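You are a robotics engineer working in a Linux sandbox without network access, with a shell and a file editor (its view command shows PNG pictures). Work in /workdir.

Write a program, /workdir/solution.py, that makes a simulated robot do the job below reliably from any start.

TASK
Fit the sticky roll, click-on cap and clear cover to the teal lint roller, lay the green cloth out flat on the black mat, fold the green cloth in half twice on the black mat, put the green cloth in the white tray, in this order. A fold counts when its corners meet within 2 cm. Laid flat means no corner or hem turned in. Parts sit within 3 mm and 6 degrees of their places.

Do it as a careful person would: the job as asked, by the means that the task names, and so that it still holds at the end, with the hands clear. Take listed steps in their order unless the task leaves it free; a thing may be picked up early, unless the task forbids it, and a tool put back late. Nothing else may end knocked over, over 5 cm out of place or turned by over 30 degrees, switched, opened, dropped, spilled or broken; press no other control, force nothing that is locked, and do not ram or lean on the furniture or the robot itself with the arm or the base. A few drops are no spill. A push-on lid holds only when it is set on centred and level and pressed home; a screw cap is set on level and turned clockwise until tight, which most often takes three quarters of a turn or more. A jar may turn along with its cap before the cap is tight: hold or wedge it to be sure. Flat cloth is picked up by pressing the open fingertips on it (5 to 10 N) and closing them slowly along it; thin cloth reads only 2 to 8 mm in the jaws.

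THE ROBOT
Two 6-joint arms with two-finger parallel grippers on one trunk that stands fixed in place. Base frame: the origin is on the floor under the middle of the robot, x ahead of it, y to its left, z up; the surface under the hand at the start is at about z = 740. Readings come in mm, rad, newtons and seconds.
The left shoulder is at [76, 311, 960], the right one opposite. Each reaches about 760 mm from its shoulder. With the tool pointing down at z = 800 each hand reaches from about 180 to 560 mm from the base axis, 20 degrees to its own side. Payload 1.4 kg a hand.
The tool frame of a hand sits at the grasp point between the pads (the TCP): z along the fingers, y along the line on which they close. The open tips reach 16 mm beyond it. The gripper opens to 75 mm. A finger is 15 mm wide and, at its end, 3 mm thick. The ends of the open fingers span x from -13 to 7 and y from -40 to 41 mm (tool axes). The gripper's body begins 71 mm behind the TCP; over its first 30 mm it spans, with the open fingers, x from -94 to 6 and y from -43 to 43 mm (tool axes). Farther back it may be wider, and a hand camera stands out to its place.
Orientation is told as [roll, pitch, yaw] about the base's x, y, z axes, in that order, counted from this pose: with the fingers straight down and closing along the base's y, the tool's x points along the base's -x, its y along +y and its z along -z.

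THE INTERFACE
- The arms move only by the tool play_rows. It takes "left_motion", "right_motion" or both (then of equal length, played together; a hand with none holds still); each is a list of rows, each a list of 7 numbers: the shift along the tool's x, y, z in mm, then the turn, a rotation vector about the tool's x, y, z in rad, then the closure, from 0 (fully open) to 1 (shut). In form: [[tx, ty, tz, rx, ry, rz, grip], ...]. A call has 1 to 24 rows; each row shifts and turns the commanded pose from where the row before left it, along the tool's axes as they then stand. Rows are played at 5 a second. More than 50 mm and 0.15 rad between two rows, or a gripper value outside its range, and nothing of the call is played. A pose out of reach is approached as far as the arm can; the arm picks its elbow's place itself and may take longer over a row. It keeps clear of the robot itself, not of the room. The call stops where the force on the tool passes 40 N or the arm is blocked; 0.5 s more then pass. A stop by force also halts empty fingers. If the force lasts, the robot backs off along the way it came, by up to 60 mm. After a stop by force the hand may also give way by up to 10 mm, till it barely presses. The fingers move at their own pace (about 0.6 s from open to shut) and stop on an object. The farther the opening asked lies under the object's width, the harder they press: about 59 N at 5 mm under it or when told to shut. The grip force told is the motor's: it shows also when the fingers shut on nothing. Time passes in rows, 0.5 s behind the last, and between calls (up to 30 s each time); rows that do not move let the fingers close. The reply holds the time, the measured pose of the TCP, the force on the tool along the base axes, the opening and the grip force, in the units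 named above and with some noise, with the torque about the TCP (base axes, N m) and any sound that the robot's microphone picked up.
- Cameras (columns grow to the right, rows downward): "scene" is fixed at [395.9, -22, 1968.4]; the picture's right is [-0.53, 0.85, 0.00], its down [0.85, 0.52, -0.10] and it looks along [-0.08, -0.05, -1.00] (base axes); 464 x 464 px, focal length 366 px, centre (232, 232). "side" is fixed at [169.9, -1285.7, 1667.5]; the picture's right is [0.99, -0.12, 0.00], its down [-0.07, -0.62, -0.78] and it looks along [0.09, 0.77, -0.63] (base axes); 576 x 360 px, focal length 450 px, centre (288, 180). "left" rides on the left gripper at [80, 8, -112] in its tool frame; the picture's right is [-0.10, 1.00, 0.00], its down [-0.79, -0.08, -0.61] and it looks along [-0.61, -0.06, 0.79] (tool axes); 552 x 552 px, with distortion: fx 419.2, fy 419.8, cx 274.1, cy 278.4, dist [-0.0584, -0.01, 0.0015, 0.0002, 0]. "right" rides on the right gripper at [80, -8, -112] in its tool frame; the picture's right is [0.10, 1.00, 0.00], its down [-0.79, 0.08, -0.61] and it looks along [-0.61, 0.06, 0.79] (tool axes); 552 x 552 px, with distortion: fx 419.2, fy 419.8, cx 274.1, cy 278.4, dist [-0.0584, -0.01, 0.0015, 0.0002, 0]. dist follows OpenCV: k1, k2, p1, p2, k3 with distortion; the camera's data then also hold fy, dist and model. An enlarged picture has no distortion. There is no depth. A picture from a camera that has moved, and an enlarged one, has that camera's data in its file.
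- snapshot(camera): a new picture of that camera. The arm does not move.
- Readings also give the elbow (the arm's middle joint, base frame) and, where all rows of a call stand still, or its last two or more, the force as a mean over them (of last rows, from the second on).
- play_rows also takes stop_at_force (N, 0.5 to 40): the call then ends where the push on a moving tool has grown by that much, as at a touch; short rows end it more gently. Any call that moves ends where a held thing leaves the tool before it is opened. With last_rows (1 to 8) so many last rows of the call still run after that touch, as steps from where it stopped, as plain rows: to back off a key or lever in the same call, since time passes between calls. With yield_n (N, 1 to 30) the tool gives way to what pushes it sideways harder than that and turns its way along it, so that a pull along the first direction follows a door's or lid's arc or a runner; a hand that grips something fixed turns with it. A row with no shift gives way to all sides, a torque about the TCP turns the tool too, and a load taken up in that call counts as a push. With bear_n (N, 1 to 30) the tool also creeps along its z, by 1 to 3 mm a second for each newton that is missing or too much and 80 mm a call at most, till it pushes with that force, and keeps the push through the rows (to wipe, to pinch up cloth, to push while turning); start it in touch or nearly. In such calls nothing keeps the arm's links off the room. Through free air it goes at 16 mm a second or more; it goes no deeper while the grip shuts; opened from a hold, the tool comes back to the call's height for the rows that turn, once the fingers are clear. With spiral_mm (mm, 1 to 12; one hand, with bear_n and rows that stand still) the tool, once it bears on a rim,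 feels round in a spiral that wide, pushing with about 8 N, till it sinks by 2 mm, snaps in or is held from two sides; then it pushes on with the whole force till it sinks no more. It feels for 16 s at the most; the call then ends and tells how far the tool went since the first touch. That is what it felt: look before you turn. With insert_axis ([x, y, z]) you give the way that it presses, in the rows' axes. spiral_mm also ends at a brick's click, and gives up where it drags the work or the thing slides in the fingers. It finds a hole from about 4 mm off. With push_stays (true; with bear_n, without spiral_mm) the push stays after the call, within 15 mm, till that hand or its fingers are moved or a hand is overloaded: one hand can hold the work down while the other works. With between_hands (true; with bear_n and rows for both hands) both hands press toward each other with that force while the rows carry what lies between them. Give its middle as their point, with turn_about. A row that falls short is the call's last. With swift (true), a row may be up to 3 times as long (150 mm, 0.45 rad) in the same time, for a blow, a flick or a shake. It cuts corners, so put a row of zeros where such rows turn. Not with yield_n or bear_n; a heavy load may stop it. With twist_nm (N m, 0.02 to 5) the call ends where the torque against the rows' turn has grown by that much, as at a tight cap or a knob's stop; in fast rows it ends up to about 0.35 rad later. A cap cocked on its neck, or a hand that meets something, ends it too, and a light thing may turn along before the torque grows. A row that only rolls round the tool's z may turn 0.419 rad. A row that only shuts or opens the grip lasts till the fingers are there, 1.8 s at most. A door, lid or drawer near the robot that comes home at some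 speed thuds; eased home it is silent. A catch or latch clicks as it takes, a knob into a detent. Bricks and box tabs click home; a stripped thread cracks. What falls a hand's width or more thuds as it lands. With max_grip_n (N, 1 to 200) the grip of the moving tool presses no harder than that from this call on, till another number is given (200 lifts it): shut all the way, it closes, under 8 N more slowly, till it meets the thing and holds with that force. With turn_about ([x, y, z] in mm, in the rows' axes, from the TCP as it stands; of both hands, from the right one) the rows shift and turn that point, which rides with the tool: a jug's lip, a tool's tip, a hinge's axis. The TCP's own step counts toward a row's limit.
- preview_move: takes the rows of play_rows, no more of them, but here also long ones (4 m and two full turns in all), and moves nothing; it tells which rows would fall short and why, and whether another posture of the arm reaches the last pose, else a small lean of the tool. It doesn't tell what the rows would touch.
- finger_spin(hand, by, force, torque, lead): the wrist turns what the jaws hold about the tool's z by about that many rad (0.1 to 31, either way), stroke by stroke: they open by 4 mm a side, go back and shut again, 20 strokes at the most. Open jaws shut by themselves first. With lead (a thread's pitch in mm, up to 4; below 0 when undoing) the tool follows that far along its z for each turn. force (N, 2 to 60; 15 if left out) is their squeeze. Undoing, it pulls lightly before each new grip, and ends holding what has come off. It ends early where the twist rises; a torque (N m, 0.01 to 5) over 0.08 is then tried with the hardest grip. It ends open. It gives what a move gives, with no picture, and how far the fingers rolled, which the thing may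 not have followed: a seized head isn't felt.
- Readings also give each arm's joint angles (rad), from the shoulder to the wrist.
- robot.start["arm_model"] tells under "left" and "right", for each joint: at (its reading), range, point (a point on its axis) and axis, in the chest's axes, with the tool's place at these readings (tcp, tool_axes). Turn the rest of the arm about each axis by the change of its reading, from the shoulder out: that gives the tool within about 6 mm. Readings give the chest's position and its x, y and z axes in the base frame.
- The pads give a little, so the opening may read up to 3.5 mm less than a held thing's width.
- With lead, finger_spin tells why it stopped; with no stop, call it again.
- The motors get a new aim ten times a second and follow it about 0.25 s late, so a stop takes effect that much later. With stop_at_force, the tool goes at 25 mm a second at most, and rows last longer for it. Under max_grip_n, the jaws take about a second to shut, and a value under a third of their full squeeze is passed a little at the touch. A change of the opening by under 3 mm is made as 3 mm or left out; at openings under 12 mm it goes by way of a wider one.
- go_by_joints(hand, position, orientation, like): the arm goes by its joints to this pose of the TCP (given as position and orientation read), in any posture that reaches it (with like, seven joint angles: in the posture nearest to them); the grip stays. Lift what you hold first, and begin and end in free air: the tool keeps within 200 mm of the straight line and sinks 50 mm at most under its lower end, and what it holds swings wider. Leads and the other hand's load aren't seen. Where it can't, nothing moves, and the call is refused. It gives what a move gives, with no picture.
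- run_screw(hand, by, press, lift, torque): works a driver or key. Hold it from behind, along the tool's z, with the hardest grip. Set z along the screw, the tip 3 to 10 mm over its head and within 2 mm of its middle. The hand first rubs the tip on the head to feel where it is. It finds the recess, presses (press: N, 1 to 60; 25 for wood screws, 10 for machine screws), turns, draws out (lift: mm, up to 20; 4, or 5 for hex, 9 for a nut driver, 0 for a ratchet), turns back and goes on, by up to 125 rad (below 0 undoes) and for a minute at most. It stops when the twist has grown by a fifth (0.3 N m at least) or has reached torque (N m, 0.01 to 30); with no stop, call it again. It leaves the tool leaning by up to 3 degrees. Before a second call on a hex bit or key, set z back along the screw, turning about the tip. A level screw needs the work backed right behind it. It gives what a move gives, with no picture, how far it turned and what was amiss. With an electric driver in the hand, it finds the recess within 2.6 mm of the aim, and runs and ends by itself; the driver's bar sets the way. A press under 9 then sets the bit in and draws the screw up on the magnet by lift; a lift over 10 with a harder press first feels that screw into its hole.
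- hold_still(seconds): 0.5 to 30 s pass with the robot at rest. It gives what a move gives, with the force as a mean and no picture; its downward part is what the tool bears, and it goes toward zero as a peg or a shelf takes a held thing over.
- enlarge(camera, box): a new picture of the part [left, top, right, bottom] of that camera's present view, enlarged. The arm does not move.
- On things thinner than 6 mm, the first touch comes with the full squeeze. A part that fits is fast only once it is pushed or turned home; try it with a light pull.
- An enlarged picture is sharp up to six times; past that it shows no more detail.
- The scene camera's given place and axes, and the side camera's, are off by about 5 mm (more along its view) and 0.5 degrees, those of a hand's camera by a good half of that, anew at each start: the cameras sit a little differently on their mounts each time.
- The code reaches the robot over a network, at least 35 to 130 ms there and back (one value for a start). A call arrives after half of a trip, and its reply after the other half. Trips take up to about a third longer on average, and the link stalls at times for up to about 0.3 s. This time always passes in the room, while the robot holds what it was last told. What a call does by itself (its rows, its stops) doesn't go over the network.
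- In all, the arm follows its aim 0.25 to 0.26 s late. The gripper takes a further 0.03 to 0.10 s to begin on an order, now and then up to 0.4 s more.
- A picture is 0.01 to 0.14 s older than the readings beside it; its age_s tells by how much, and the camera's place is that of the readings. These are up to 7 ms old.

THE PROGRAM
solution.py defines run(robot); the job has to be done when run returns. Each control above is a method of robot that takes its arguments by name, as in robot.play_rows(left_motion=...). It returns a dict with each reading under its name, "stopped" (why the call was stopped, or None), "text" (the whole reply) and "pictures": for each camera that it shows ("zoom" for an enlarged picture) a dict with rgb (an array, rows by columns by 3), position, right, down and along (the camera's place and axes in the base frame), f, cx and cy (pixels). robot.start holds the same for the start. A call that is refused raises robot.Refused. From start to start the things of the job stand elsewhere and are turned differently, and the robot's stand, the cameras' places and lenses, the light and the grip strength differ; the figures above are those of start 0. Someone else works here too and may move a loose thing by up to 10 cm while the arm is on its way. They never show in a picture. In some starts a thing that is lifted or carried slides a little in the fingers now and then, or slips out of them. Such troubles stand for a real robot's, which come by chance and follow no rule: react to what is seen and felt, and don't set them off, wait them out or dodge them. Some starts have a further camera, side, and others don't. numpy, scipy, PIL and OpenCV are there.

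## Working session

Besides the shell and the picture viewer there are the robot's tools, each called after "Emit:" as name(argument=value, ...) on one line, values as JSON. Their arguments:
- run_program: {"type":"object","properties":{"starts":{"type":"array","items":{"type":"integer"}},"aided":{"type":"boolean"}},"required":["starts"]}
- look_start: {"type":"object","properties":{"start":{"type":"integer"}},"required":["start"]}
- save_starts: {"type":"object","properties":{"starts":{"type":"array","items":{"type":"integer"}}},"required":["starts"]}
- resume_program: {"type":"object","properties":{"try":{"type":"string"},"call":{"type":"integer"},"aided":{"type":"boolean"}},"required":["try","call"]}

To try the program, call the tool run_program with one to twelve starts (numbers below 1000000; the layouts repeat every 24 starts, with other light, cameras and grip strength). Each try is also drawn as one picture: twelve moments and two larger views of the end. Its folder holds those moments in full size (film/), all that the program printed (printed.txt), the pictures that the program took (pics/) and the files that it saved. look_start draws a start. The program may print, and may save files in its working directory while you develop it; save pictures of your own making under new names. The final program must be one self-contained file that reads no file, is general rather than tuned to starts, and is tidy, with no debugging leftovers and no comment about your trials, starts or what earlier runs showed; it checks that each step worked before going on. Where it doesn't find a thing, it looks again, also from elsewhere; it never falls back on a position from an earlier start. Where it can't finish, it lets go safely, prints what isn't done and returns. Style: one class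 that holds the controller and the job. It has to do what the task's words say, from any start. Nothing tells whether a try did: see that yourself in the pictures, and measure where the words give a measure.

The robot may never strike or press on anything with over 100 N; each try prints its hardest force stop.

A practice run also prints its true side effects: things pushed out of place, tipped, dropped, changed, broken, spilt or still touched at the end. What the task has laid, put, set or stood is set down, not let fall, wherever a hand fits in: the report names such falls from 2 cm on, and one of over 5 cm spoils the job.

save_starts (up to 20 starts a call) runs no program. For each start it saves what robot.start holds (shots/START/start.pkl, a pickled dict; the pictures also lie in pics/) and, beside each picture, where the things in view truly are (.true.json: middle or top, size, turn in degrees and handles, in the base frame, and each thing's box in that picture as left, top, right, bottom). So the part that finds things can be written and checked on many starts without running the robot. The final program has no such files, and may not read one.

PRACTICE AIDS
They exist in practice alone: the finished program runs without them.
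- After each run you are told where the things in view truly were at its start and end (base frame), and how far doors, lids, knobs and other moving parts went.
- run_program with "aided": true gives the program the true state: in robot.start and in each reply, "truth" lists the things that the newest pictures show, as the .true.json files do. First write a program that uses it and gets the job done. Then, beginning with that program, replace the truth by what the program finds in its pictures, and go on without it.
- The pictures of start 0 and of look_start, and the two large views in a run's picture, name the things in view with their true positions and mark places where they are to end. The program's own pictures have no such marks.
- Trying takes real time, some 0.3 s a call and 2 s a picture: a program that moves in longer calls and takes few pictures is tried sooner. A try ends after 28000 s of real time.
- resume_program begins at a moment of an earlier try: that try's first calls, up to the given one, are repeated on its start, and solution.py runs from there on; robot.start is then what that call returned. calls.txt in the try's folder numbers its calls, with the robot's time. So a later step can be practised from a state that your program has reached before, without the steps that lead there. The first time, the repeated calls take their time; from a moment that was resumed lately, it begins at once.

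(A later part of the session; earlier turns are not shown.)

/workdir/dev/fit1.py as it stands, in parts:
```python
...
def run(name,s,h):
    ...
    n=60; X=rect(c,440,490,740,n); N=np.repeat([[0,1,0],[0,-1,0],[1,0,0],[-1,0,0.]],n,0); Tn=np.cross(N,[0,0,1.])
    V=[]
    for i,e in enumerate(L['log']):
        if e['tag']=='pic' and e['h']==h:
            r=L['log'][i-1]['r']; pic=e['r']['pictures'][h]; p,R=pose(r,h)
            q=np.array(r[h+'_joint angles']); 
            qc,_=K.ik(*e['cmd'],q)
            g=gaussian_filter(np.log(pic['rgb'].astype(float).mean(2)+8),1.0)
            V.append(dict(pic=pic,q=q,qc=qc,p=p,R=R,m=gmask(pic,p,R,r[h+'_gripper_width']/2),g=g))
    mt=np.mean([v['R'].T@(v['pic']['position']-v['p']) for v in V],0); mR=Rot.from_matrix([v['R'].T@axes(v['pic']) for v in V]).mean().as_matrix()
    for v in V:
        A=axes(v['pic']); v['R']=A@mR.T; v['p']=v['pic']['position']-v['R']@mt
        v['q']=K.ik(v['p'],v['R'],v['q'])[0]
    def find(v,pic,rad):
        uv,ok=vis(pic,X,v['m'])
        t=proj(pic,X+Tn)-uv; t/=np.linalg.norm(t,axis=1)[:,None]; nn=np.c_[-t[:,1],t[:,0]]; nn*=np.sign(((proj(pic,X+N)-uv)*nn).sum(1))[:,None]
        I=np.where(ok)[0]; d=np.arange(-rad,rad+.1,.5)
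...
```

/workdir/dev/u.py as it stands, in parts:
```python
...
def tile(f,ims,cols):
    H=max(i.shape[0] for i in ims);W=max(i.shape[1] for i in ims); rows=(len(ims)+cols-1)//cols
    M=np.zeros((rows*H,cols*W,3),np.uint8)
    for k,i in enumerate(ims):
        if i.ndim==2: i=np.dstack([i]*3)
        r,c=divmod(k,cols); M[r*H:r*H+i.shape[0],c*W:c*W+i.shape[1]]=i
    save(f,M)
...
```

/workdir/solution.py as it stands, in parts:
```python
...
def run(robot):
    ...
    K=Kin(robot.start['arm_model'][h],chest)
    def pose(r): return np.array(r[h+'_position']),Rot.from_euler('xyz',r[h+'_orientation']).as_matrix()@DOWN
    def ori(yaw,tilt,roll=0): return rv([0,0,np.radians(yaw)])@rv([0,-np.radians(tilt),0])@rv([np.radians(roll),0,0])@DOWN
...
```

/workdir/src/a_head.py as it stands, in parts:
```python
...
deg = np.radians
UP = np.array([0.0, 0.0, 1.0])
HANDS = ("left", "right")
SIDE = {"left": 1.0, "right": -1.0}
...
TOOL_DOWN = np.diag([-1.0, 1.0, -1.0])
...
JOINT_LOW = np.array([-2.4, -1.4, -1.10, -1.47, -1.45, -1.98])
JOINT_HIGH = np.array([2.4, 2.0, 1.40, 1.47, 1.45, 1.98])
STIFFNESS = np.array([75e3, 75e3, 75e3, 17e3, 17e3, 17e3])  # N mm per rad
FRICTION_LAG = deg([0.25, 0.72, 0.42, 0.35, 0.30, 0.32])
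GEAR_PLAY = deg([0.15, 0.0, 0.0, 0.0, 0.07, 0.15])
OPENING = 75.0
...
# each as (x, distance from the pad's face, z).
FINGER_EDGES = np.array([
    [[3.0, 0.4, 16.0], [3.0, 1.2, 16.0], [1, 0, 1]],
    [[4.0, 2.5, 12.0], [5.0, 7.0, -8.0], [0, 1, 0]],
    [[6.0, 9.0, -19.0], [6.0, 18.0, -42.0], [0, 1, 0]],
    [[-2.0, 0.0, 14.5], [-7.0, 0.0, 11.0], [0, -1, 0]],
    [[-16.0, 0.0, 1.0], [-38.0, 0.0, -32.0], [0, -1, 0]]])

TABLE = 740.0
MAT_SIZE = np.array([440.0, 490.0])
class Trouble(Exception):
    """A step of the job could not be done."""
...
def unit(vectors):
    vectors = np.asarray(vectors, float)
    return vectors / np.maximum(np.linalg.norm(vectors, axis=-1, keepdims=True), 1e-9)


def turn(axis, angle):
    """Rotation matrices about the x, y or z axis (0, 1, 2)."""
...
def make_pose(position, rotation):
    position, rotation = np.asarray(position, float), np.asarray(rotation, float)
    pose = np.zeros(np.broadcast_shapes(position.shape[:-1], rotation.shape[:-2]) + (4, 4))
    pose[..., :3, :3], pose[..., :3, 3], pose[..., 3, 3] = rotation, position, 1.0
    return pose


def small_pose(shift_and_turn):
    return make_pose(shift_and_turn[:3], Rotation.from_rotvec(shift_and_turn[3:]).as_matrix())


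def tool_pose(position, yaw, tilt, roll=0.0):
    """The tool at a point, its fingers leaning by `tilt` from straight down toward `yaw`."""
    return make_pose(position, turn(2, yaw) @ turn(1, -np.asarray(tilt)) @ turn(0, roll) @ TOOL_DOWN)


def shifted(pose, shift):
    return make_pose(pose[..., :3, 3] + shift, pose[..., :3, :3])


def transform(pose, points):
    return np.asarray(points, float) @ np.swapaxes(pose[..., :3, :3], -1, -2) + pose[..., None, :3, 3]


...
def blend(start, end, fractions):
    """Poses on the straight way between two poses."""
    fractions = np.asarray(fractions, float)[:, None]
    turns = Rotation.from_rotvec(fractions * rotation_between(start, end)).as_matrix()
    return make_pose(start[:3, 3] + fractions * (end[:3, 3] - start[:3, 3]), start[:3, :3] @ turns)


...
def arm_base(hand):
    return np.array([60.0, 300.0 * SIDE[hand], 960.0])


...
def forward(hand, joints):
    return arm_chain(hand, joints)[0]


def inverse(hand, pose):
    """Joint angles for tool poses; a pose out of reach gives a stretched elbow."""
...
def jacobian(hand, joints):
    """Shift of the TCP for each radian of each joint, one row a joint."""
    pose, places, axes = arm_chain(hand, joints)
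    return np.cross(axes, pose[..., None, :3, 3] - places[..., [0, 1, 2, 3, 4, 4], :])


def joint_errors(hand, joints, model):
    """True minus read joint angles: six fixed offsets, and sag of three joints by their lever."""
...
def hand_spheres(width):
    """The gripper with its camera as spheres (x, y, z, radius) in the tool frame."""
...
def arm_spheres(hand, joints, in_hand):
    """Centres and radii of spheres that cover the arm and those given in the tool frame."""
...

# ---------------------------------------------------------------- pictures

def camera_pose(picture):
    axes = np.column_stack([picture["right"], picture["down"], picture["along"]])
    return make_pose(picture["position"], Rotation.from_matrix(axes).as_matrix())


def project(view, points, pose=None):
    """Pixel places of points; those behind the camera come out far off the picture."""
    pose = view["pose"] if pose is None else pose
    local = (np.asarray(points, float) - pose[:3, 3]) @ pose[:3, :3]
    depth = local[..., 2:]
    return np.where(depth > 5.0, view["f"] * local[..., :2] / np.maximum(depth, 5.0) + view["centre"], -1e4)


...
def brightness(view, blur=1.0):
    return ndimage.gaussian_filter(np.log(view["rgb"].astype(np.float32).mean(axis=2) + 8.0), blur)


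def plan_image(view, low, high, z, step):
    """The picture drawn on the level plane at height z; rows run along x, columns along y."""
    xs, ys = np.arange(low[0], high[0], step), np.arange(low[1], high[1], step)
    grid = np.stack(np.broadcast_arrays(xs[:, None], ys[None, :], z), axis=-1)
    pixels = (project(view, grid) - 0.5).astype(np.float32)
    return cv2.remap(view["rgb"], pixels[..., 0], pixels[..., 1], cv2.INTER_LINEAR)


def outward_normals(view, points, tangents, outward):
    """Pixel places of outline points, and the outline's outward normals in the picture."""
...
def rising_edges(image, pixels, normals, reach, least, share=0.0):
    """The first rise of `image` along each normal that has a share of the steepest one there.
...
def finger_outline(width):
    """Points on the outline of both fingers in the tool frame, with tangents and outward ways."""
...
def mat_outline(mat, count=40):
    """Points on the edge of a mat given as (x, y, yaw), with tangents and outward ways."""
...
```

View /workdir/dev/t.png

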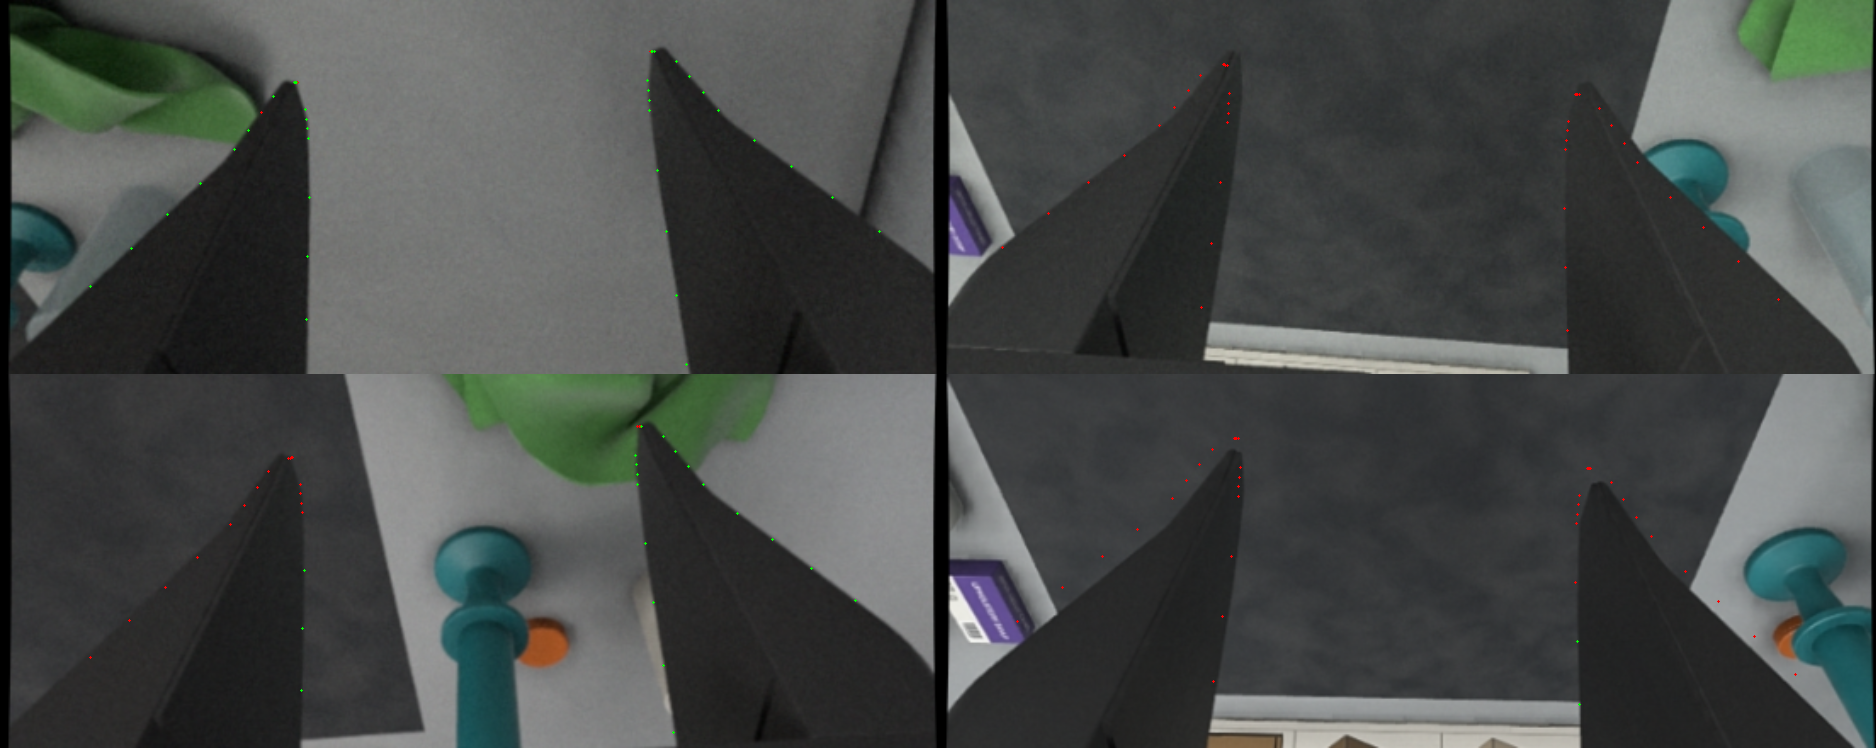

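```bash
cd /workdir; python3 - <<'E'
s=open('src/a_head.py').read()
a=s.index('FINGER_EDGES = '); b=s.index('TABLE = ')
s=s[:a]+'''FINGER_EDGES = np.array([
    [[4.6, 0.4, 16.0], [4.6, 1.2, 16.0], [1, 0, 1]],
    [[4.0, 4.7, 12.0], [5.0, 7.4, -8.0], [0, 1, 0]],
    [[6.0, 10.1, -19.0], [6.0, 19.8, -42.0], [0, 1, 0]],
    [[-2.9, 0.0, 14.5], [-7.0, 0.0, 11.0], [0, -1, 0]],
    [[-15.9, 0.0, 1.0], [-37.2, 0.0, -32.0], [0, -1, 0]]])

'''+s[b:]
s+='''def gripper_mask(view, width):
    """The pixels of a hand camera's picture that its own gripper may cover."""
    mask = np.zeros(view["rgb"].shape[:2], np.uint8)
    finger = np.array([[8, -2, 19], [8, 7, 19], [-13, -2, 11], [8, 11, -12], [-50, -2, -45],
                       [8, -2, -72], [8, 28, -50], [8, 28, -75]]) + [0, width / 2, 0]
    body = np.array([[x, y, z] for x in (-60, 8) for y in (-70, 70) for z in (-63, -105)])
    for solid in (finger, finger * [1, -1, 1], body):
        outline = cv2.convexHull(project(view, solid, view["mount"]).astype(np.int32))
        cv2.fillConvexPoly(mask, outline, 1)
    return mask


def in_sight(mask, pixels, border=4):
    """Which pixels lie in the picture and off the mask."""
    height, width = mask.shape
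    inside = np.all((pixels > border) & (pixels < [width - border, height - border]), axis=-1)
    index = np.where(inside[..., None], pixels, 0).astype(int)
    return inside & (mask[index[..., 1], index[..., 0]] == 0)


def blobs(mask, least):
    """The connected patches of a mask that have at least so many pixels, largest first."""
    _, labels, stats, _ = cv2.connectedComponentsWithStats(mask.astype(np.uint8))
    order = np.argsort(-stats[1:, cv2.CC_STAT_AREA]) + 1
    return [labels == label for label in order if stats[label, cv2.CC_STAT_AREA] >= least]


'''
open('src/a_head.py','w').write(s)
E
cat > src/c_ctrl.py <<'E'
class Job:
    """Drives the two arms, and does the job with them."""

    def __init__(self, robot):
        self.robot = robot
        self.reading = robot.start
        self.random = np.random.default_rng(0)
        self.lens = robot.start["pictures"]
        self.given_mount = {hand: np.linalg.inv(self.read_pose(hand)) @ camera_pose(self.lens[hand])
                            for hand in HANDS}
        self.arm_error = {hand: np.zeros(9) for hand in HANDS}
        self.camera_error = {camera: np.zeros(6) for camera in HANDS + ("scene",)}
        self.aim = {hand: self.read_joints(hand) for hand in HANDS}
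        self.goal = dict(self.aim)
        self.heading = {hand: np.zeros(6) for hand in HANDS}
        self.grip = {hand: 0.0 for hand in HANDS}
        self.load = {hand: np.zeros((0, 4)) for hand in HANDS}
        self.mat = None
        self.obstacles = {}

    # ------------------------------------------------------------ readings

    def read_pose(self, hand):
        rotation = Rotation.from_euler("xyz", self.reading[hand + "_orientation"]).as_matrix()
        return make_pose(self.reading[hand + "_position"], rotation @ TOOL_DOWN)

    def read_joints(self, hand):
        return inverse(hand, self.read_pose(hand))

    def link_joints(self, hand, read):
        """Joint angles behind the gears' play, which trails the motors' last movement."""
        return read - GEAR_PLAY * np.tanh((self.aim[hand] - read) / deg(0.1))

    def true_joints(self, hand):
        joints = self.link_joints(hand, self.read_joints(hand))
        return joints + joint_errors(hand, joints, self.arm_error[hand])

    def pose(self, hand):
        return forward(hand, self.true_joints(hand))

    def goal_pose(self, hand):
        return forward(hand, self.goal[hand])

    def width(self, hand):
        return self.reading[hand + "_gripper_width"]

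    def force(self, hand):
        return np.array(self.reading.get(hand + "_mean force", self.reading[hand + "_force"]))

    # ------------------------------------------------------------ motion

    def play(self, aims, grips=None, **options):
        """Send the motors through the given joint aims. Returns why the robot stopped, or None."""
        paths = {hand: np.vstack([self.aim[hand], path]) for hand, path in aims.items()}
        sizes = [self.row_sizes(hand, path, 47.0, 0.14) for hand, path in paths.items()]
        cuts = np.ceil(np.max(sizes, axis=0) + 1e-6).astype(int)
        times = np.concatenate([[0.0]] + [i + np.arange(1, n + 1) / n for i, n in enumerate(cuts)])
        rows = {}
        for hand, path in paths.items():
            closure = np.append(self.grip[hand], np.broadcast_to((grips or {}).get(hand, self.grip[hand]), len(cuts)))
            paths[hand] = np.column_stack([np.interp(times, np.arange(len(path)), column)
                                           for column in np.column_stack([path, closure]).T])
            poses = forward(hand, paths[hand][:, :6])
            steps = np.linalg.inv(poses[:-1]) @ poses[1:]
            rows[hand] = np.column_stack([steps[:, :3, 3], Rotation.from_matrix(steps[:, :3, :3]).as_rotvec(),
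                                          paths[hand][1:, 6]])
        for chunk in np.array_split(np.arange(len(times) - 1), (len(times) + 22) // 24):
            motions = {hand + "_motion": rows[hand][chunk].tolist() for hand in rows}
            self.reading = self.robot.play_rows(**motions, **options)
            for hand, path in paths.items():
                self.aim[hand], self.grip[hand] = path[chunk[-1] + 1, :6], float(path[chunk[-1] + 1, 6])
            stopped = self.reading["stopped"]
            if stopped:
                for hand in paths:
                    self.take_up(hand)
                return stopped
        return None

    @staticmethod
    def row_sizes(hand, path, shift, rotation):
        """The size of each step of a joint path, in units of the given shift or rotation."""
        poses = forward(hand, path)
        steps = np.linalg.inv(poses[:-1]) @ poses[1:]
        return np.maximum(np.linalg.norm(steps[:, :3, 3], axis=1) / shift,
                          Rotation.from_matrix(steps[:, :3, :3]).magnitude() / rotation)

    def take_up(self, hand):
        """Aim the motors where the arm stands, so that the aim is known again."""
        aim = self.read_joints(hand)
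        try:
            self.reading = self.robot.go_by_joints(hand=hand, position=list(self.reading[hand + "_position"]),
                                                   orientation=list(self.reading[hand + "_orientation"]))
        except self.robot.Refused:
            pass
        self.aim[hand], self.heading[hand] = aim, np.zeros(6)
        self.goal[hand] = self.true_joints(hand)

    def motor_aims(self, hand, path, push=None):
        """Aims that take the soft joints through true angles, pushing with a force at the TCP."""
        aims = path - joint_errors(hand, path, self.arm_error[hand])
        for aim, step in zip(aims, np.diff(np.vstack([self.goal[hand], path]), axis=0)):
            self.heading[hand] = np.clip(self.heading[hand] + step / deg(0.15), -1, 1)
            aim += (FRICTION_LAG + GEAR_PLAY) * self.heading[hand]
        self.goal[hand] = path[-1]
        if push is not None:
            aims += np.sum(jacobian(hand, path) * np.asarray(push)[..., None, :], axis=-1) / STIFFNESS
        return aims

    def follow(self, paths, speed=220.0, grips=None, **options):
        """Move along joint paths with equally many points, easing in and out."""
        paths = {hand: np.vstack([self.goal[hand], path]) for hand, path in paths.items()}
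        sizes = [self.row_sizes(hand, path, 0.2 * speed, min(0.13, speed / 900)) for hand, path in paths.items()]
        way = np.append(0.0, np.cumsum(np.max(sizes, axis=0) + 1e-6))
        count = int(np.ceil(way[-1])) + 2
        pace = np.minimum(np.minimum(np.arange(1, count + 1) / 2, np.arange(count, 0, -1) / 3), 1.0)
        stations = np.cumsum(pace) / pace.sum() * way[-1]
        aims = {}
        for hand, path in paths.items():
            aims[hand] = self.motor_aims(hand, np.column_stack([np.interp(stations, way, c) for c in path.T]))
        return self.play(aims, grips, **options)

    def line_path(self, hand, poses, start=None, count=12):
        """Joint angles along straight lines through the given poses."""
        corners = [self.goal_pose(hand) if start is None else start] + list(poses)
        fractions = np.linspace(0, 1, count + 1)[1:]
        return inverse(hand, np.concatenate([blend(a, b, fractions) for a, b in zip(corners, corners[1:])]))

    def glide(self, hand, *poses, speed=120.0, **options):
        """Move one hand along straight lines."""
        path = self.line_path(hand, poses)
        if self.joint_room(path).min() < -0.06:
            raise Trouble("a place is out of reach")
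        return self.follow({hand: path}, speed, **options)

    def settle(self, hand, tolerance=1.0, tries=5):
        """Creep onto the goal, which friction keeps the joints short of."""
        for _ in range(tries):
            if np.linalg.norm(self.pose(hand)[:3, 3] - self.goal_pose(hand)[:3, 3]) < tolerance:
                return
            read, miss = self.read_joints(hand), self.goal[hand] - self.true_joints(hand)
            way = np.where(np.abs(miss) > deg(0.07), np.sign(miss), 0.0)
            lag = self.aim[hand] - read
            lag = np.where(way != 0, way * np.maximum(way * lag, 0.7 * FRICTION_LAG) + miss, 0.8 * lag)
            self.heading[hand] = np.where(way != 0, way, self.heading[hand])
            self.play({hand: [(self.aim[hand] + read + lag) / 2, read + lag]})

    def set_grip(self, hand, width, rows=3, **options):
        closures = np.linspace(self.grip[hand], 1.0 - width / OPENING, rows + 1)[1:]
        return self.play({hand: [self.aim[hand]] * rows}, {hand: closures}, **options)

    # ------------------------------------------------------------ planning

    @staticmethod
    def joint_room(joints):
        return np.minimum(joints - JOINT_LOW, JOINT_HIGH - joints).min(axis=-1)

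    def spheres(self, hand, joints, width=None, load=None):
        width = self.width(hand) if width is None else width
        load = self.load[hand] if load is None else load
        return arm_spheres(hand, joints, np.vstack([hand_spheres(width), load]))

    def clearance(self, hand, joints, ignore=(), width=None, load=None, other=None):
        """The least distance of arm, gripper and load from the room, for each set of joint angles."""
        centres, radii = self.spheres(hand, joints, width, load)
        x, y, z = np.moveaxis(centres, -1, 0)
        gaps = [np.maximum(np.maximum(x - 150.0, z - 885.0), np.abs(y) - 440.0), np.hypot(x + 90.0, y) - 70.0]
        if "table" not in ignore:
            gaps.append(z - TABLE)
        if self.mat is not None:
            beyond_mat = self.mat[0] + MAT_SIZE[0] / 2 + 25.0 + 0.6 * (z - TABLE) - x
            gaps.append(np.maximum(0.85 * beyond_mat, np.abs(y - self.mat[1]) - MAT_SIZE[1] / 2 + 20.0))
        for name, columns in self.obstacles.items():
            for column_x, column_y, radius, top in () if name in ignore else columns:
                aside, above = np.hypot(x - column_x, y - column_y) - radius, z - top
                gaps.append(np.where((aside > 0) & (above > 0), np.hypot(aside, above), np.maximum(aside, above)))
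        least = (np.min(gaps, axis=0) - radii).min(axis=-1)
        if "arm" in ignore:
            return least
        partner = HANDS[1 - HANDS.index(hand)]
        others, other_radii = self.spheres(partner, self.goal[partner] if other is None else other)
        squares = (np.sum(centres ** 2, axis=-1)[..., None] + np.sum(others ** 2, axis=-1)[..., None, :]
                   - 2 * centres @ np.swapaxes(others, -1, -2))
        apart = np.sqrt(np.maximum(squares, 0)) - radii[:, None] - other_radii
        return np.minimum(least, apart.min(axis=(-1, -2)))

    def route(self, hand, goal, margin, ignore):
        """A short joint path to the goal that keeps clear of everything."""
        def between(a, b):
            return np.linspace(a, b, int(np.abs((b - a) * [6, 6, 5, 3, 2, 2]).max() * 6) + 3)

        start = self.goal[hand]
        ends = self.clearance(hand, np.array([start, goal]), ignore)

        def clear(a, b):
            path = between(a, b)
            near = [gap - 3.0 + 60.0 * np.abs(path - end).max(axis=1) for gap, end in zip(ends, (start, goal))]
            return np.all(self.clearance(hand, path, ignore) >= np.minimum(margin, np.min(near, axis=0)))

        def length(corners):
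            return np.linalg.norm(np.diff(corners, axis=0) * [3, 3, 2, 1, 1, 0.7], axis=1).sum()

        def lifted(joints):
            pose = forward(hand, joints)
            rises = inverse(hand, shifted(pose, np.outer([0, 50, 110, 180], UP)))
            drawn = joints + np.outer([0.2, 0.4, 0.6], [0, -1, 0, 0.4, 0, 0])
            jogs = joints + self.random.normal(size=(25, 6)) * [0.25, 0.35, 0.3, 0.4, 0.3, 0.5]
            stops = np.vstack([rises, drawn, jogs])
            return [joints] + [stop for stop in stops[1:] if self.joint_room(stop) > 0 and clear(joints, stop)]

        if clear(start, goal):
            return between(start, goal)
        for _ in range(4):
            ways = sorted(([start, a, b, goal] for b in lifted(goal) for a in lifted(start)[:12]), key=length)
            for corners in ways[:150]:
                if clear(corners[1], corners[2]):
                    return np.vstack([between(a, b) for a, b in zip(corners, corners[1:])])
        raise Trouble("no clear way for the %s arm" % hand)

    def travel(self, hand, pose, margin=25.0, ignore=(), speed=220.0):
        """Take a hand to a pose through free air."""
        return self.follow({hand: self.route(hand, inverse(hand, pose), margin, ignore)}, speed)

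    @staticmethod
    def park_pose(hand):
        yaw = SIDE[hand] * deg(80)
        return tool_pose(arm_base(hand) + turn(2, yaw) @ [270.0, 0.0, 75.0], yaw, deg(25))

    def park(self, *hands):
        """Take the arms out of the scene camera's view of the table."""
        for hand in hands or HANDS:
            if np.abs(self.goal[hand] - inverse(hand, self.park_pose(hand))).max() > 0.1:
                self.travel(hand, self.park_pose(hand))

    # ------------------------------------------------------------ cameras

    def placed(self, view, arm_error=None, camera_error=None):
        """The view with its camera's true pose, as far as the errors of arm and mount are known."""
        camera = view["camera"]
        correction = small_pose(self.camera_error[camera] if camera_error is None else camera_error)
        if camera == "scene":
            return dict(view, pose=view["given"] @ correction)
        arm_error = self.arm_error[camera] if arm_error is None else arm_error
        tool = forward(camera, view["joints"] + joint_errors(camera, view["joints"], arm_error))
        mount = self.given_mount[camera] @ correction
        return dict(view, tool=tool, mount=mount, pose=tool @ mount)

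    def plain_view(self, camera):
        """The geometry of a camera's whole picture, without taking one."""
        lens = self.lens[camera]
        view = dict(camera=camera, rgb=lens["rgb"], f=lens["f"], centre=np.array([lens["cx"], lens["cy"]]),
                    given=camera_pose(lens))
        if camera in HANDS:
            view["joints"] = self.link_joints(camera, self.read_joints(camera))
        return self.placed(view)

    def look(self, camera, points=None):
        """A new picture without distortion, enlarged to the given points if there are any."""
        view = self.plain_view(camera)
        size = view["rgb"].shape[0]
        corner, side = np.zeros(2), size
        if points is not None:
            pixels = np.clip(project(view, points), 0, size)
            side = np.clip(np.ptp(pixels, axis=0).max(), size / 6, size)
            corner = np.clip((pixels.min(axis=0) + pixels.max(axis=0) - side) / 2, 0, size - side)
        box = [int(value) for value in np.append(corner, corner + side)]
        picture = self.robot.enlarge(camera=camera, box=box)["pictures"]["zoom"]
        view.update(rgb=picture["rgb"], f=picture["f"], centre=np.array([picture["cx"], picture["cy"]]))
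        if camera in HANDS:
            read = inverse(camera, camera_pose(picture) @ np.linalg.inv(self.given_mount[camera]))
            view["joints"] = self.link_joints(camera, read)
        view = self.placed(view)
        view["mask"] = self.covered(view)
        return view

    def covered(self, view):
        """The pixels in which the robot may hide the table."""
        mask = np.zeros(view["rgb"].shape[:2], np.uint8)
        for hand in HANDS:
            if hand == view["camera"]:
                mask |= gripper_mask(view, self.width(hand))
                continue
            centres, radii = self.spheres(hand, self.true_joints(hand), load=np.zeros((0, 4)))
            depths = (centres - view["pose"][:3, 3]) @ view["pose"][:3, 2]
            for pixel, radius, depth in zip(project(view, centres), radii, depths):
                if depth > 60.0:
                    cv2.circle(mask, tuple(pixel.astype(int).tolist()), int(view["f"] * (radius + 8) / depth), 1, -1)
        return mask

    # ------------------------------------------------------------ calibration

    def find_mat(self, view):
        """Place and turn (x, y, yaw) of the large dark rectangle on the table, or None."""
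        low, step = np.array([150.0, -750.0]), 3.0
        grey = cv2.GaussianBlur(plan_image(view, low, (950, 750), TABLE, step).max(axis=2), (5, 5), 0)
        best = None
        for level in np.percentile(grey[grey > 0], np.arange(10, 55, 5)):
            dark = cv2.morphologyEx(((grey > 0) & (grey < level)).astype(np.uint8), cv2.MORPH_OPEN, np.ones((9, 9)))
            for patch in blobs(dark, 0.6 * MAT_SIZE.prod() / step ** 2):
                corners = cv2.boxPoints(cv2.minAreaRect(np.argwhere(patch).astype(np.float32))) * step + low
                sides = sorted(np.diff(corners[:3], axis=0), key=np.linalg.norm)
                misfit = np.abs(np.linalg.norm(sides, axis=1) - MAT_SIZE).sum()
                if misfit < 60.0 and (best is None or misfit < best[0]):
                    best = misfit, np.append(corners.mean(axis=0), np.arctan(sides[0][1] / (sides[0][0] + 1e-9)))
        return None if best is None else best[1]

    def calibration_poses(self, hand, count):
        """Widely differing postures in which the hand's camera sees a corner of the mat."""
        view = self.plain_view(hand)
        mask, outline = gripper_mask(view, OPENING), mat_outline(self.mat)[0]
        tries = 2500
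        targets = outline[40 * self.random.integers(4, size=tries)] + self.random.normal(size=(tries, 3)) * [50, 50, 0]
        turned = tool_pose(np.zeros(3), *deg(self.random.uniform([-110, -25, -22], [110, 45, 22], (tries, 3))).T)
        cameras = turned @ view["mount"]
        sight = unit(cameras[:, :3, 2] - 0.2 * cameras[:, :3, 1])
        poses = shifted(turned, targets - sight * self.random.uniform(200, 480, (tries, 1)) - cameras[:, :3, 3])
        joints = inverse(hand, poses)
        joints = joints[(self.joint_room(joints) > 0.12) & (sight[:, 2] < -0.45)]
        joints = joints[self.clearance(hand, joints) > 55.0]
        seen = [in_sight(mask, project(view, outline, pose @ view["mount"]), 30).reshape(4, -1).sum(axis=1)
                for pose in forward(hand, joints)]
        joints = joints[np.sort(seen, axis=1)[:, -2] >= 7]
        chosen, scale = [joints[0]], [1.5, 1.5, 1.5, 1.0, 1.5, 0.6]
        while len(chosen) < count:
            apart = np.linalg.norm((joints[:, None] - np.array(chosen)) * scale, axis=-1).min(axis=1)
            chosen.append(joints[apart.argmax()])
        tour = [self.goal[hand]]
        while chosen:
            tour.append(chosen.pop(int(np.linalg.norm(np.array(chosen) - tour[-1], axis=1).argmin())))
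        return forward(hand, np.array(tour[1:]))

    def fit_calibration(self, views):
        """Fit the errors of arms and cameras, and the mat's place, to the edges of mat and fingers."""
        arm_spread, mount_spread = deg([2.0] * 6 + [0.6] * 3), np.append([2.5] * 3, deg([0.3] * 3))
        spread = np.concatenate([arm_spread, arm_spread, mount_spread, mount_spread,
                                 [5, 5, 8], deg([0.5] * 3), [30, 30, 0.05]])
        prior = np.append(np.zeros(len(spread) - 3), self.mat)
        greys = [brightness(view) for view in views]
        fingers = finger_outline(OPENING)
        own = {hand: [i for i, view in enumerate(views) if view["camera"] == hand] for hand in HANDS}

        def unpack(scaled):
            parts = np.split(prior + scaled * spread, [9, 18, 24, 30, 36])
            arms, cameras = dict(zip(HANDS, parts[:2])), dict(zip(HANDS + ("scene",), parts[2:5]))
            placed = [self.placed(view, arms.get(view["camera"]), cameras[view["camera"]]) for view in views]
            placed += [dict(placed[own[hand][0]], pose=placed[own[hand][0]]["mount"]) for hand in HANDS]
            outlines = [mat_outline(parts[5])] * len(views) + [fingers] * 2
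            return arms, cameras, parts[5], list(zip(placed, outlines))

        def misfits(scaled):
            return [np.sum((project(view, outline[0][found]) - places[found]) * normals[found], axis=1)
                    for (view, outline), (places, normals, found) in zip(unpack(scaled)[3], edges)]

        greys += [np.mean([greys[i] for i in own[hand]], axis=0) for hand in HANDS]
        scaled = np.zeros(len(spread))
        for reach, noise in ((70, 12.0), (30, 5.0), (12, 2.0), (6, 1.5)):
            edges = []
            for index, ((view, outline), grey) in enumerate(zip(unpack(scaled)[3], greys)):
                pixels, normals = outward_normals(view, *outline)
                if index < len(views):
                    open_grey = np.where(view["mask"] > 0, np.nan, grey)
                    places, found = rising_edges(open_grey, pixels, normals, reach, 0.25)
                else:
                    places, found = rising_edges(grey, pixels, normals, min(reach, 14), 0.15, 0.8)
                edges.append((places, normals, found))
            scaled = optimize.least_squares(lambda x: np.concatenate([np.concatenate(misfits(x)) / noise, x]),
                                            scaled, loss="cauchy", f_scale=1.5, diff_step=1e-3, max_nfev=15).x
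        self.arm_error, self.camera_error, self.mat, _ = unpack(scaled)
        self.goal = {hand: self.true_joints(hand) for hand in HANDS}
        return [np.mean(np.abs(misfit) < 2.5) if len(misfit) > 8 else 0.0 for misfit in misfits(scaled)]

    def calibrate(self):
        """Learn where hands and cameras truly are, from pictures of the mat's edges."""
        views = [self.look("scene", mat_outline(self.mat)[0] * [1.05, 1.05, 1])]
        for _ in range(3):
            for hand in HANDS:
                for pose in self.calibration_poses(hand, 8):
                    self.travel(hand, pose, margin=45.0)
                    views.append(self.look(hand))
                self.park(hand)
            if np.median(self.fit_calibration(views)) > 0.75:
                return views
        raise Trouble("the cameras could not be calibrated")

E
cat > dev/dbg.py <<'E'


# ---- development only
import pickle, time, traceback
np.set_printoptions(precision=1, suppress=True, linewidth=200)
class Spy:
    def __init__(s, robot): s.r=robot; s.start=robot.start; s.Refused=robot.Refused; s.n=0; s.truth=robot.start.get('truth'); s.T={t['name']:t for t in s.truth or []}
    def __getattr__(s, name):
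        def call(**k):
            s.n+=1
            try: r=getattr(s.r,name)(**k)
            except s.Refused as e: print(f'  #{s.n} {name} REFUSED',e); raise
            for t in r.get('truth') or []: s.T[t['name']]=t
            odd=[l for l in r['text'].split('\n') if not l.startswith(('left_','right_','chest','time','taken','left joints allow','right joints allow')) and 'f, cx and cy' not in l]
            if odd: print(f'  #{s.n} {name} t={r.get("time")}:',' | '.join(odd)[:330])
            return r
        return call
def dump(name,x): pickle.dump(x,open(name+'.pkl','wb'))
def slim(v): return {k:x for k,x in v.items()}
def state(j): return {k:v for k,v in j.__dict__.items() if k not in ('robot','reading','lens')}
def true_obstacles(j):
    T=j.robot.T; o={}
    for n,r,top in [('teal lint roller',34,925),('sticky roll',24,840),('clear cover',28,860),('click-on cap',21,753),('green cloth',120,810)]:
        if n in T: o[n]=[(*T[n]['centre'][:2],r,top)]
    return o
E
cat > dev/exp_data.py <<'E'
def run(robot):
    j=Job(Spy(robot)); D={}
    j.obstacles={'all':[(550,0,900,935)]}
    for h in HANDS: j.take_up(h)
    j.park()
    v=j.look('scene'); D['scene']=v; j.mat=j.find_mat(v); print('mat',j.mat,j.robot.T['black mat']['top'])
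    y=j.mat[1]+245
    D['tiles']=[j.look('scene',[[x0,y0,740],[x0+330,y0,740],[x0,y0+330,740],[x0+330,y0+330,740]]) for x0 in (j.mat[0]-250,j.mat[0]+20) for y0 in (y-40,)]
    D['zone']=j.look('scene',[[x,yy,z] for x in (j.mat[0]-130,j.mat[0]+380) for yy in (y-40,y+400) for z in (740,930)])
    j.obstacles=true_obstacles(j)
    t=time.process_time(); D['cal']=j.calibrate(); print('cal time',time.process_time()-t,'mat',j.mat*[1,1,57.3],j.reading['time'])
    for h in HANDS: print(h,np.degrees(j.arm_error[h]),j.camera_error[h]*[1,1,1,57,57,57])
    print(j.camera_error['scene']*[1,1,1,57,57,57])
    D['close']={}
    T=j.robot.T
    for n in ['teal lint roller','sticky roll','clear cover','click-on cap']:
        D['close'][n+' scene']=j.look('scene',np.array(T[n]['centre'])+np.array([[45,45,0],[-45,-45,0],[45,-45,0],[-45,45,0],[0,0,100],[0,0,-100]]))
    for n in ['teal lint roller','sticky roll','clear cover','click-on cap']:
        c=np.array(T[n]['centre']); b=c-arm_base('left'); a=np.arctan2(b[1],b[0]); top=T[n]['foot_top_z'][1]
        C=[tool_pose([c[0],c[1],top]-tool_pose([0,0,0],a+deg(dy),deg(t))[:3,2]*d,a+deg(dy),deg(t)) for d in (60,100,150,200,250) for t in (20,35,50) for dy in (0,-30,30)]
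        q=inverse('left',np.array(C)); ok=np.where((j.joint_room(q)>0.05)&(j.clearance('left',q)>25))[0]
        if not len(ok): print('no view',n); continue
        j.travel('left',C[ok[0]]); e0=j.pose('left')[:3,3]-C[ok[0]][:3,3]; n0=j.robot.n; j.settle('left',0.7); print(n,ok[0],e0,j.pose('left')[:3,3]-C[ok[0]][:3,3],j.robot.n-n0)
        D['close'][n]=j.look('left')
    j.park()
    for h in HANDS:
      for p,t in [([j.mat[0]-60,j.mat[1]+100],15),([j.mat[0]+60,j.mat[1]+150*SIDE[h]],30)]:
        b=np.array(p)-arm_base(h)[:2]; P=tool_pose([*p,790],np.arctan2(b[1],b[0]),deg(t))
        if j.joint_room(inverse(h,P))<0: continue
        j.set_grip(h,0); j.travel(h,P); j.glide(h,shifted(P,[0,0,-30]),speed=60); j.glide(h,shifted(P,[0,0,-44]),speed=40)
        tip=transform(j.pose(h),[[3,0,16],[-3,0,15],[-11,0,9]])
        print('touch',h,t,tip[:,2].min(),j.force(h)); j.glide(h,P)
      j.set_grip(h,75); j.park(h)
    D['state']=state(j); D['truth']=T; dump('data',D)
E
cat > build.sh <<'E'
#!/bin/bash
# usage: build.sh [experiment file]
cd /workdir
if [ -n "$1" ]; then cat src/[a-y]_*.py dev/dbg.py "$@" > solution.py; else cat src/[a-z]_*.py > solution.py; fi
python3 -m py_compile solution.py && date
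E
chmod +x build.sh; ./build.sh dev/exp_data.py
```

```text
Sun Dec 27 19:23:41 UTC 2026
```

Emit:
run_program(starts=[0,1], aided=true)

```text
start 0: the program ran to its end; ended at 184 s after 100 calls; force stops 0; side effects: none; picture: runs/008_start0/film.png
truly, at the start (base frame, mm): teal lint roller middle [488.0, 79.0, 832.0], turned -100.0 degrees; sticky roll middle [644.0, 99.0, 790.0], turned -118.0 degrees; clear cover middle [478.0, 184.0, 800.0], turned -87.0 degrees; click-on cap middle [652.0, 204.0, 746.0], turned 73.0 degrees; green cloth middle [329.0, 167.0, 762.0], its own corners [[237.0, 199.0, 747.0], [329.0, 122.0, 741.0], [275.0, 91.0, 776.0], [427.0, 289.0, 746.0]], 23% lying open; black mat top [475.0, -205.0, 740.0], turned -90.0 degrees; cloth tray top [385.0, -585.0, 744.0], turned -90.0 degrees
truly, at the end (base frame, mm): teal lint roller middle [488.0, 79.0, 832.0], turned -100.0 degrees; sticky roll middle [644.0, 99.0, 790.0], turned -118.0 degrees; clear cover middle [478.0, 184.0, 800.0], turned -87.0 degrees; click-on cap middle [652.0, 204.0, 746.0], turned 73.0 degrees; green cloth middle [329.0, 167.0, 762.0], its own corners [[237.0, 199.0, 747.0], [329.0, 122.0, 741.0], [275.0, 91.0, 776.0], [427.0, 289.0, 746.0]], 23% lying open; black mat top [475.0, -205.0, 740.0], turned -90.0 degrees; cloth tray top [385.0, -585.0, 744.0], turned -90.0 degrees; white tray middle [385.0, -585.0, 752.0], turned -90.0 degrees
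mat [ 483.  -199.5    0. ] [475.0, -205.0, 740.0]
cal time 10.026505632 mat [ 460.2 -204.4   -0.2] 81.8
left [ 0.3 -0.6  1.   1.8 -0.9  3.8  0.6 -0.5  1.2] [-1.1  0.9  2.4 -0.4  0.   0.1]
right [ 1.   0.3 -0.3  2.3 -3.2  5.7 -0.2  2.1  0.1] [-1.3  1.5 -4.8 -0.6  0.2 -0.1]
[ 3.4 -5.  -1.2  0.8  0.2  0.1]
teal lint roller 0 [-1.1  0.3 -2. ] [-0.   0.1  0.3] 2
sticky roll 4 [ 1.1 -1.4  0.4] [ 0.2 -1.3  2.7] 5
clear cover 0 [ 0.5 -3.2  1.9] [-0.2  0.3 -1.3] 5
click-on cap 4 [-0.7 -0.4  1.1] [ 1.4 -0.1  2.8] 5
touch left 15 741.5687064831309 [-2.   2.3  6.2]
touch left 30 739.9438386236302 [-5.5  3.1  5.6]
touch right 15 737.7839488428501 [-0.7 -1.1  7.6]
touch right 30 738.8159169704879 [-3.5  0.6  8.7]

start 1: the program ran to its end; ended at 182 s after 104 calls; force stops 0; side effects: none; picture: runs/008_start1/film.png
truly, at the start (base frame, mm): teal lint roller middle [517.0, 256.0, 832.0], turned -90.0 degrees; sticky roll middle [554.0, 386.0, 790.0], turned -176.0 degrees; clear cover middle [763.0, 245.0, 800.0], turned -118.0 degrees; click-on cap middle [592.0, 293.0, 746.0], turned 97.0 degrees; green cloth middle [345.0, 325.0, 762.0], its own corners [[265.0, 375.0, 749.0], [332.0, 283.0, 741.0], [306.0, 234.0, 775.0], [436.0, 426.0, 742.0]], 23% lying open; black mat top [475.0, -55.0, 740.0], turned -90.0 degrees; cloth tray top [385.0, -435.0, 744.0], turned -90.0 degrees
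truly, at the end (base frame, mm): teal lint roller middle [517.0, 256.0, 832.0], turned -90.0 degrees; sticky roll middle [554.0, 386.0, 790.0], turned -176.0 degrees; clear cover middle [763.0, 245.0, 800.0], turned -118.0 degrees; click-on cap middle [592.0, 293.0, 746.0], turned 97.0 degrees; green cloth middle [345.0, 325.0, 762.0], its own corners [[265.0, 375.0, 749.0], [332.0, 283.0, 741.0], [306.0, 234.0, 775.0], [436.0, 426.0, 742.0]], 23% lying open; black mat top [475.0, -55.0, 740.0], turned -90.0 degrees; cloth tray top [385.0, -435.0, 744.0], turned -90.0 degrees; white tray middle [385.0, -435.0, 752.0], turned -90.0 degrees
mat [472.4 -66.2   0. ] [475.0, -55.0, 740.0]
cal time 8.749025315 mat [472.7 -39.9   1.9] 82.8
left [ 2.3 -0.8  0.1  1.4 -0.2  0.5  0.5  2.1 -0.2] [ 0.4  1.2 -1.1 -0.6  0.1  0.1]
right [ 2.8 -0.8  0.6 -2.3 -2.9  4.9  0.5 -0.1  1.8] [-1.6 -2.7 -1.8 -0.2 -0.2  0.1]
[22.5 -0.1 -9.1 -0.3  0.  -1.7]
teal lint roller 0 [ 1.   0.3 -2.1] [-0.1 -0.3 -0.8] 5
sticky roll 0 [-4.9  4.7 -3.9] [-1.8  1.  -1.9] 5
clear cover 25 [ 1.1  0.7 -0.2] [ 0.3 -0.3 -1.3] 5
click-on cap 31 [-0.8  0.7 -1.2] [-1.5 -0.  -0.7] 5
touch left 15 738.0393670034678 [-0.6  2.3  7.5]
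touch left 30 736.8988526800928 [-3.3  0.8  5. ]
touch right 15 739.1128170053626 [-2.7 -2.6  6.6]
touch right 30 738.9837635461599 [-1.9 -0.3  6.7]
```

```bash
cd /workdir; cat > dev/off.py <<'E'
import sys,glob,pickle,types,time
from u import tile,save
src=''.join(open(f).read() for f in sorted(glob.glob('/workdir/src/[a-y]_*.py')))
open('/tmp/sol_off.py','w').write(src); exec(compile(src,'/tmp/sol_off.py','exec'))
np.set_printoptions(precision=2,suppress=True,linewidth=200)
def offline(D,s):
    r=types.SimpleNamespace(start=pickle.load(open(f'/workdir/shots/{s%24}/start.pkl','rb')))
    j=Job(r); j.__dict__.update(D['state']); return j
def runs(pat): return [(int(f.split('start')[1].split('/')[0]),f) for f in sorted(glob.glob('/workdir/runs/'+pat))]
def mark(im,px,c,r=1,k=1):
    for q in np.reshape(px,(-1,2)):
        if np.isfinite(q).all() and abs(q).max()<5000: cv2.circle(im,(int(q[0]*k),int(q[1]*k)),r,c,-1)
E
cat > dev/cal1.py <<'E'
from off import *
for s,f in runs('008_*/data.pkl'):
    D=pickle.load(open(f,'rb')); j=offline(D,s)
    j.mat=j.find_mat(D['scene']); fr=j.fit_calibration(D['cal']); print(np.array(fr),j.mat)
    ims=[]
    for v in D['cal']:
        v=j.placed(v); im=v['rgb'].copy(); im[v['mask']>0]//=2; mark(im,project(v,mat_outline(j.mat)[0]),(255,0,0),2); ims.append(cv2.resize(im,(300,300),interpolation=cv2.INTER_AREA))
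tile('dev/t.png',ims,6)
E
python3 dev/cal1.py
```

```text
[1.   1.   1.   1.   0.64 1.   0.99 1.   0.99 1.   1.   1.   0.7  1.   1.   1.   1.   1.   1.  ] [ 460.22 -204.43   -0.  ]
[1.   1.   1.   1.   1.   0.79 0.92 1.   0.99 1.   0.84 1.   1.   1.   1.   1.   1.   1.   0.97] [472.72 -39.86   0.03]
```

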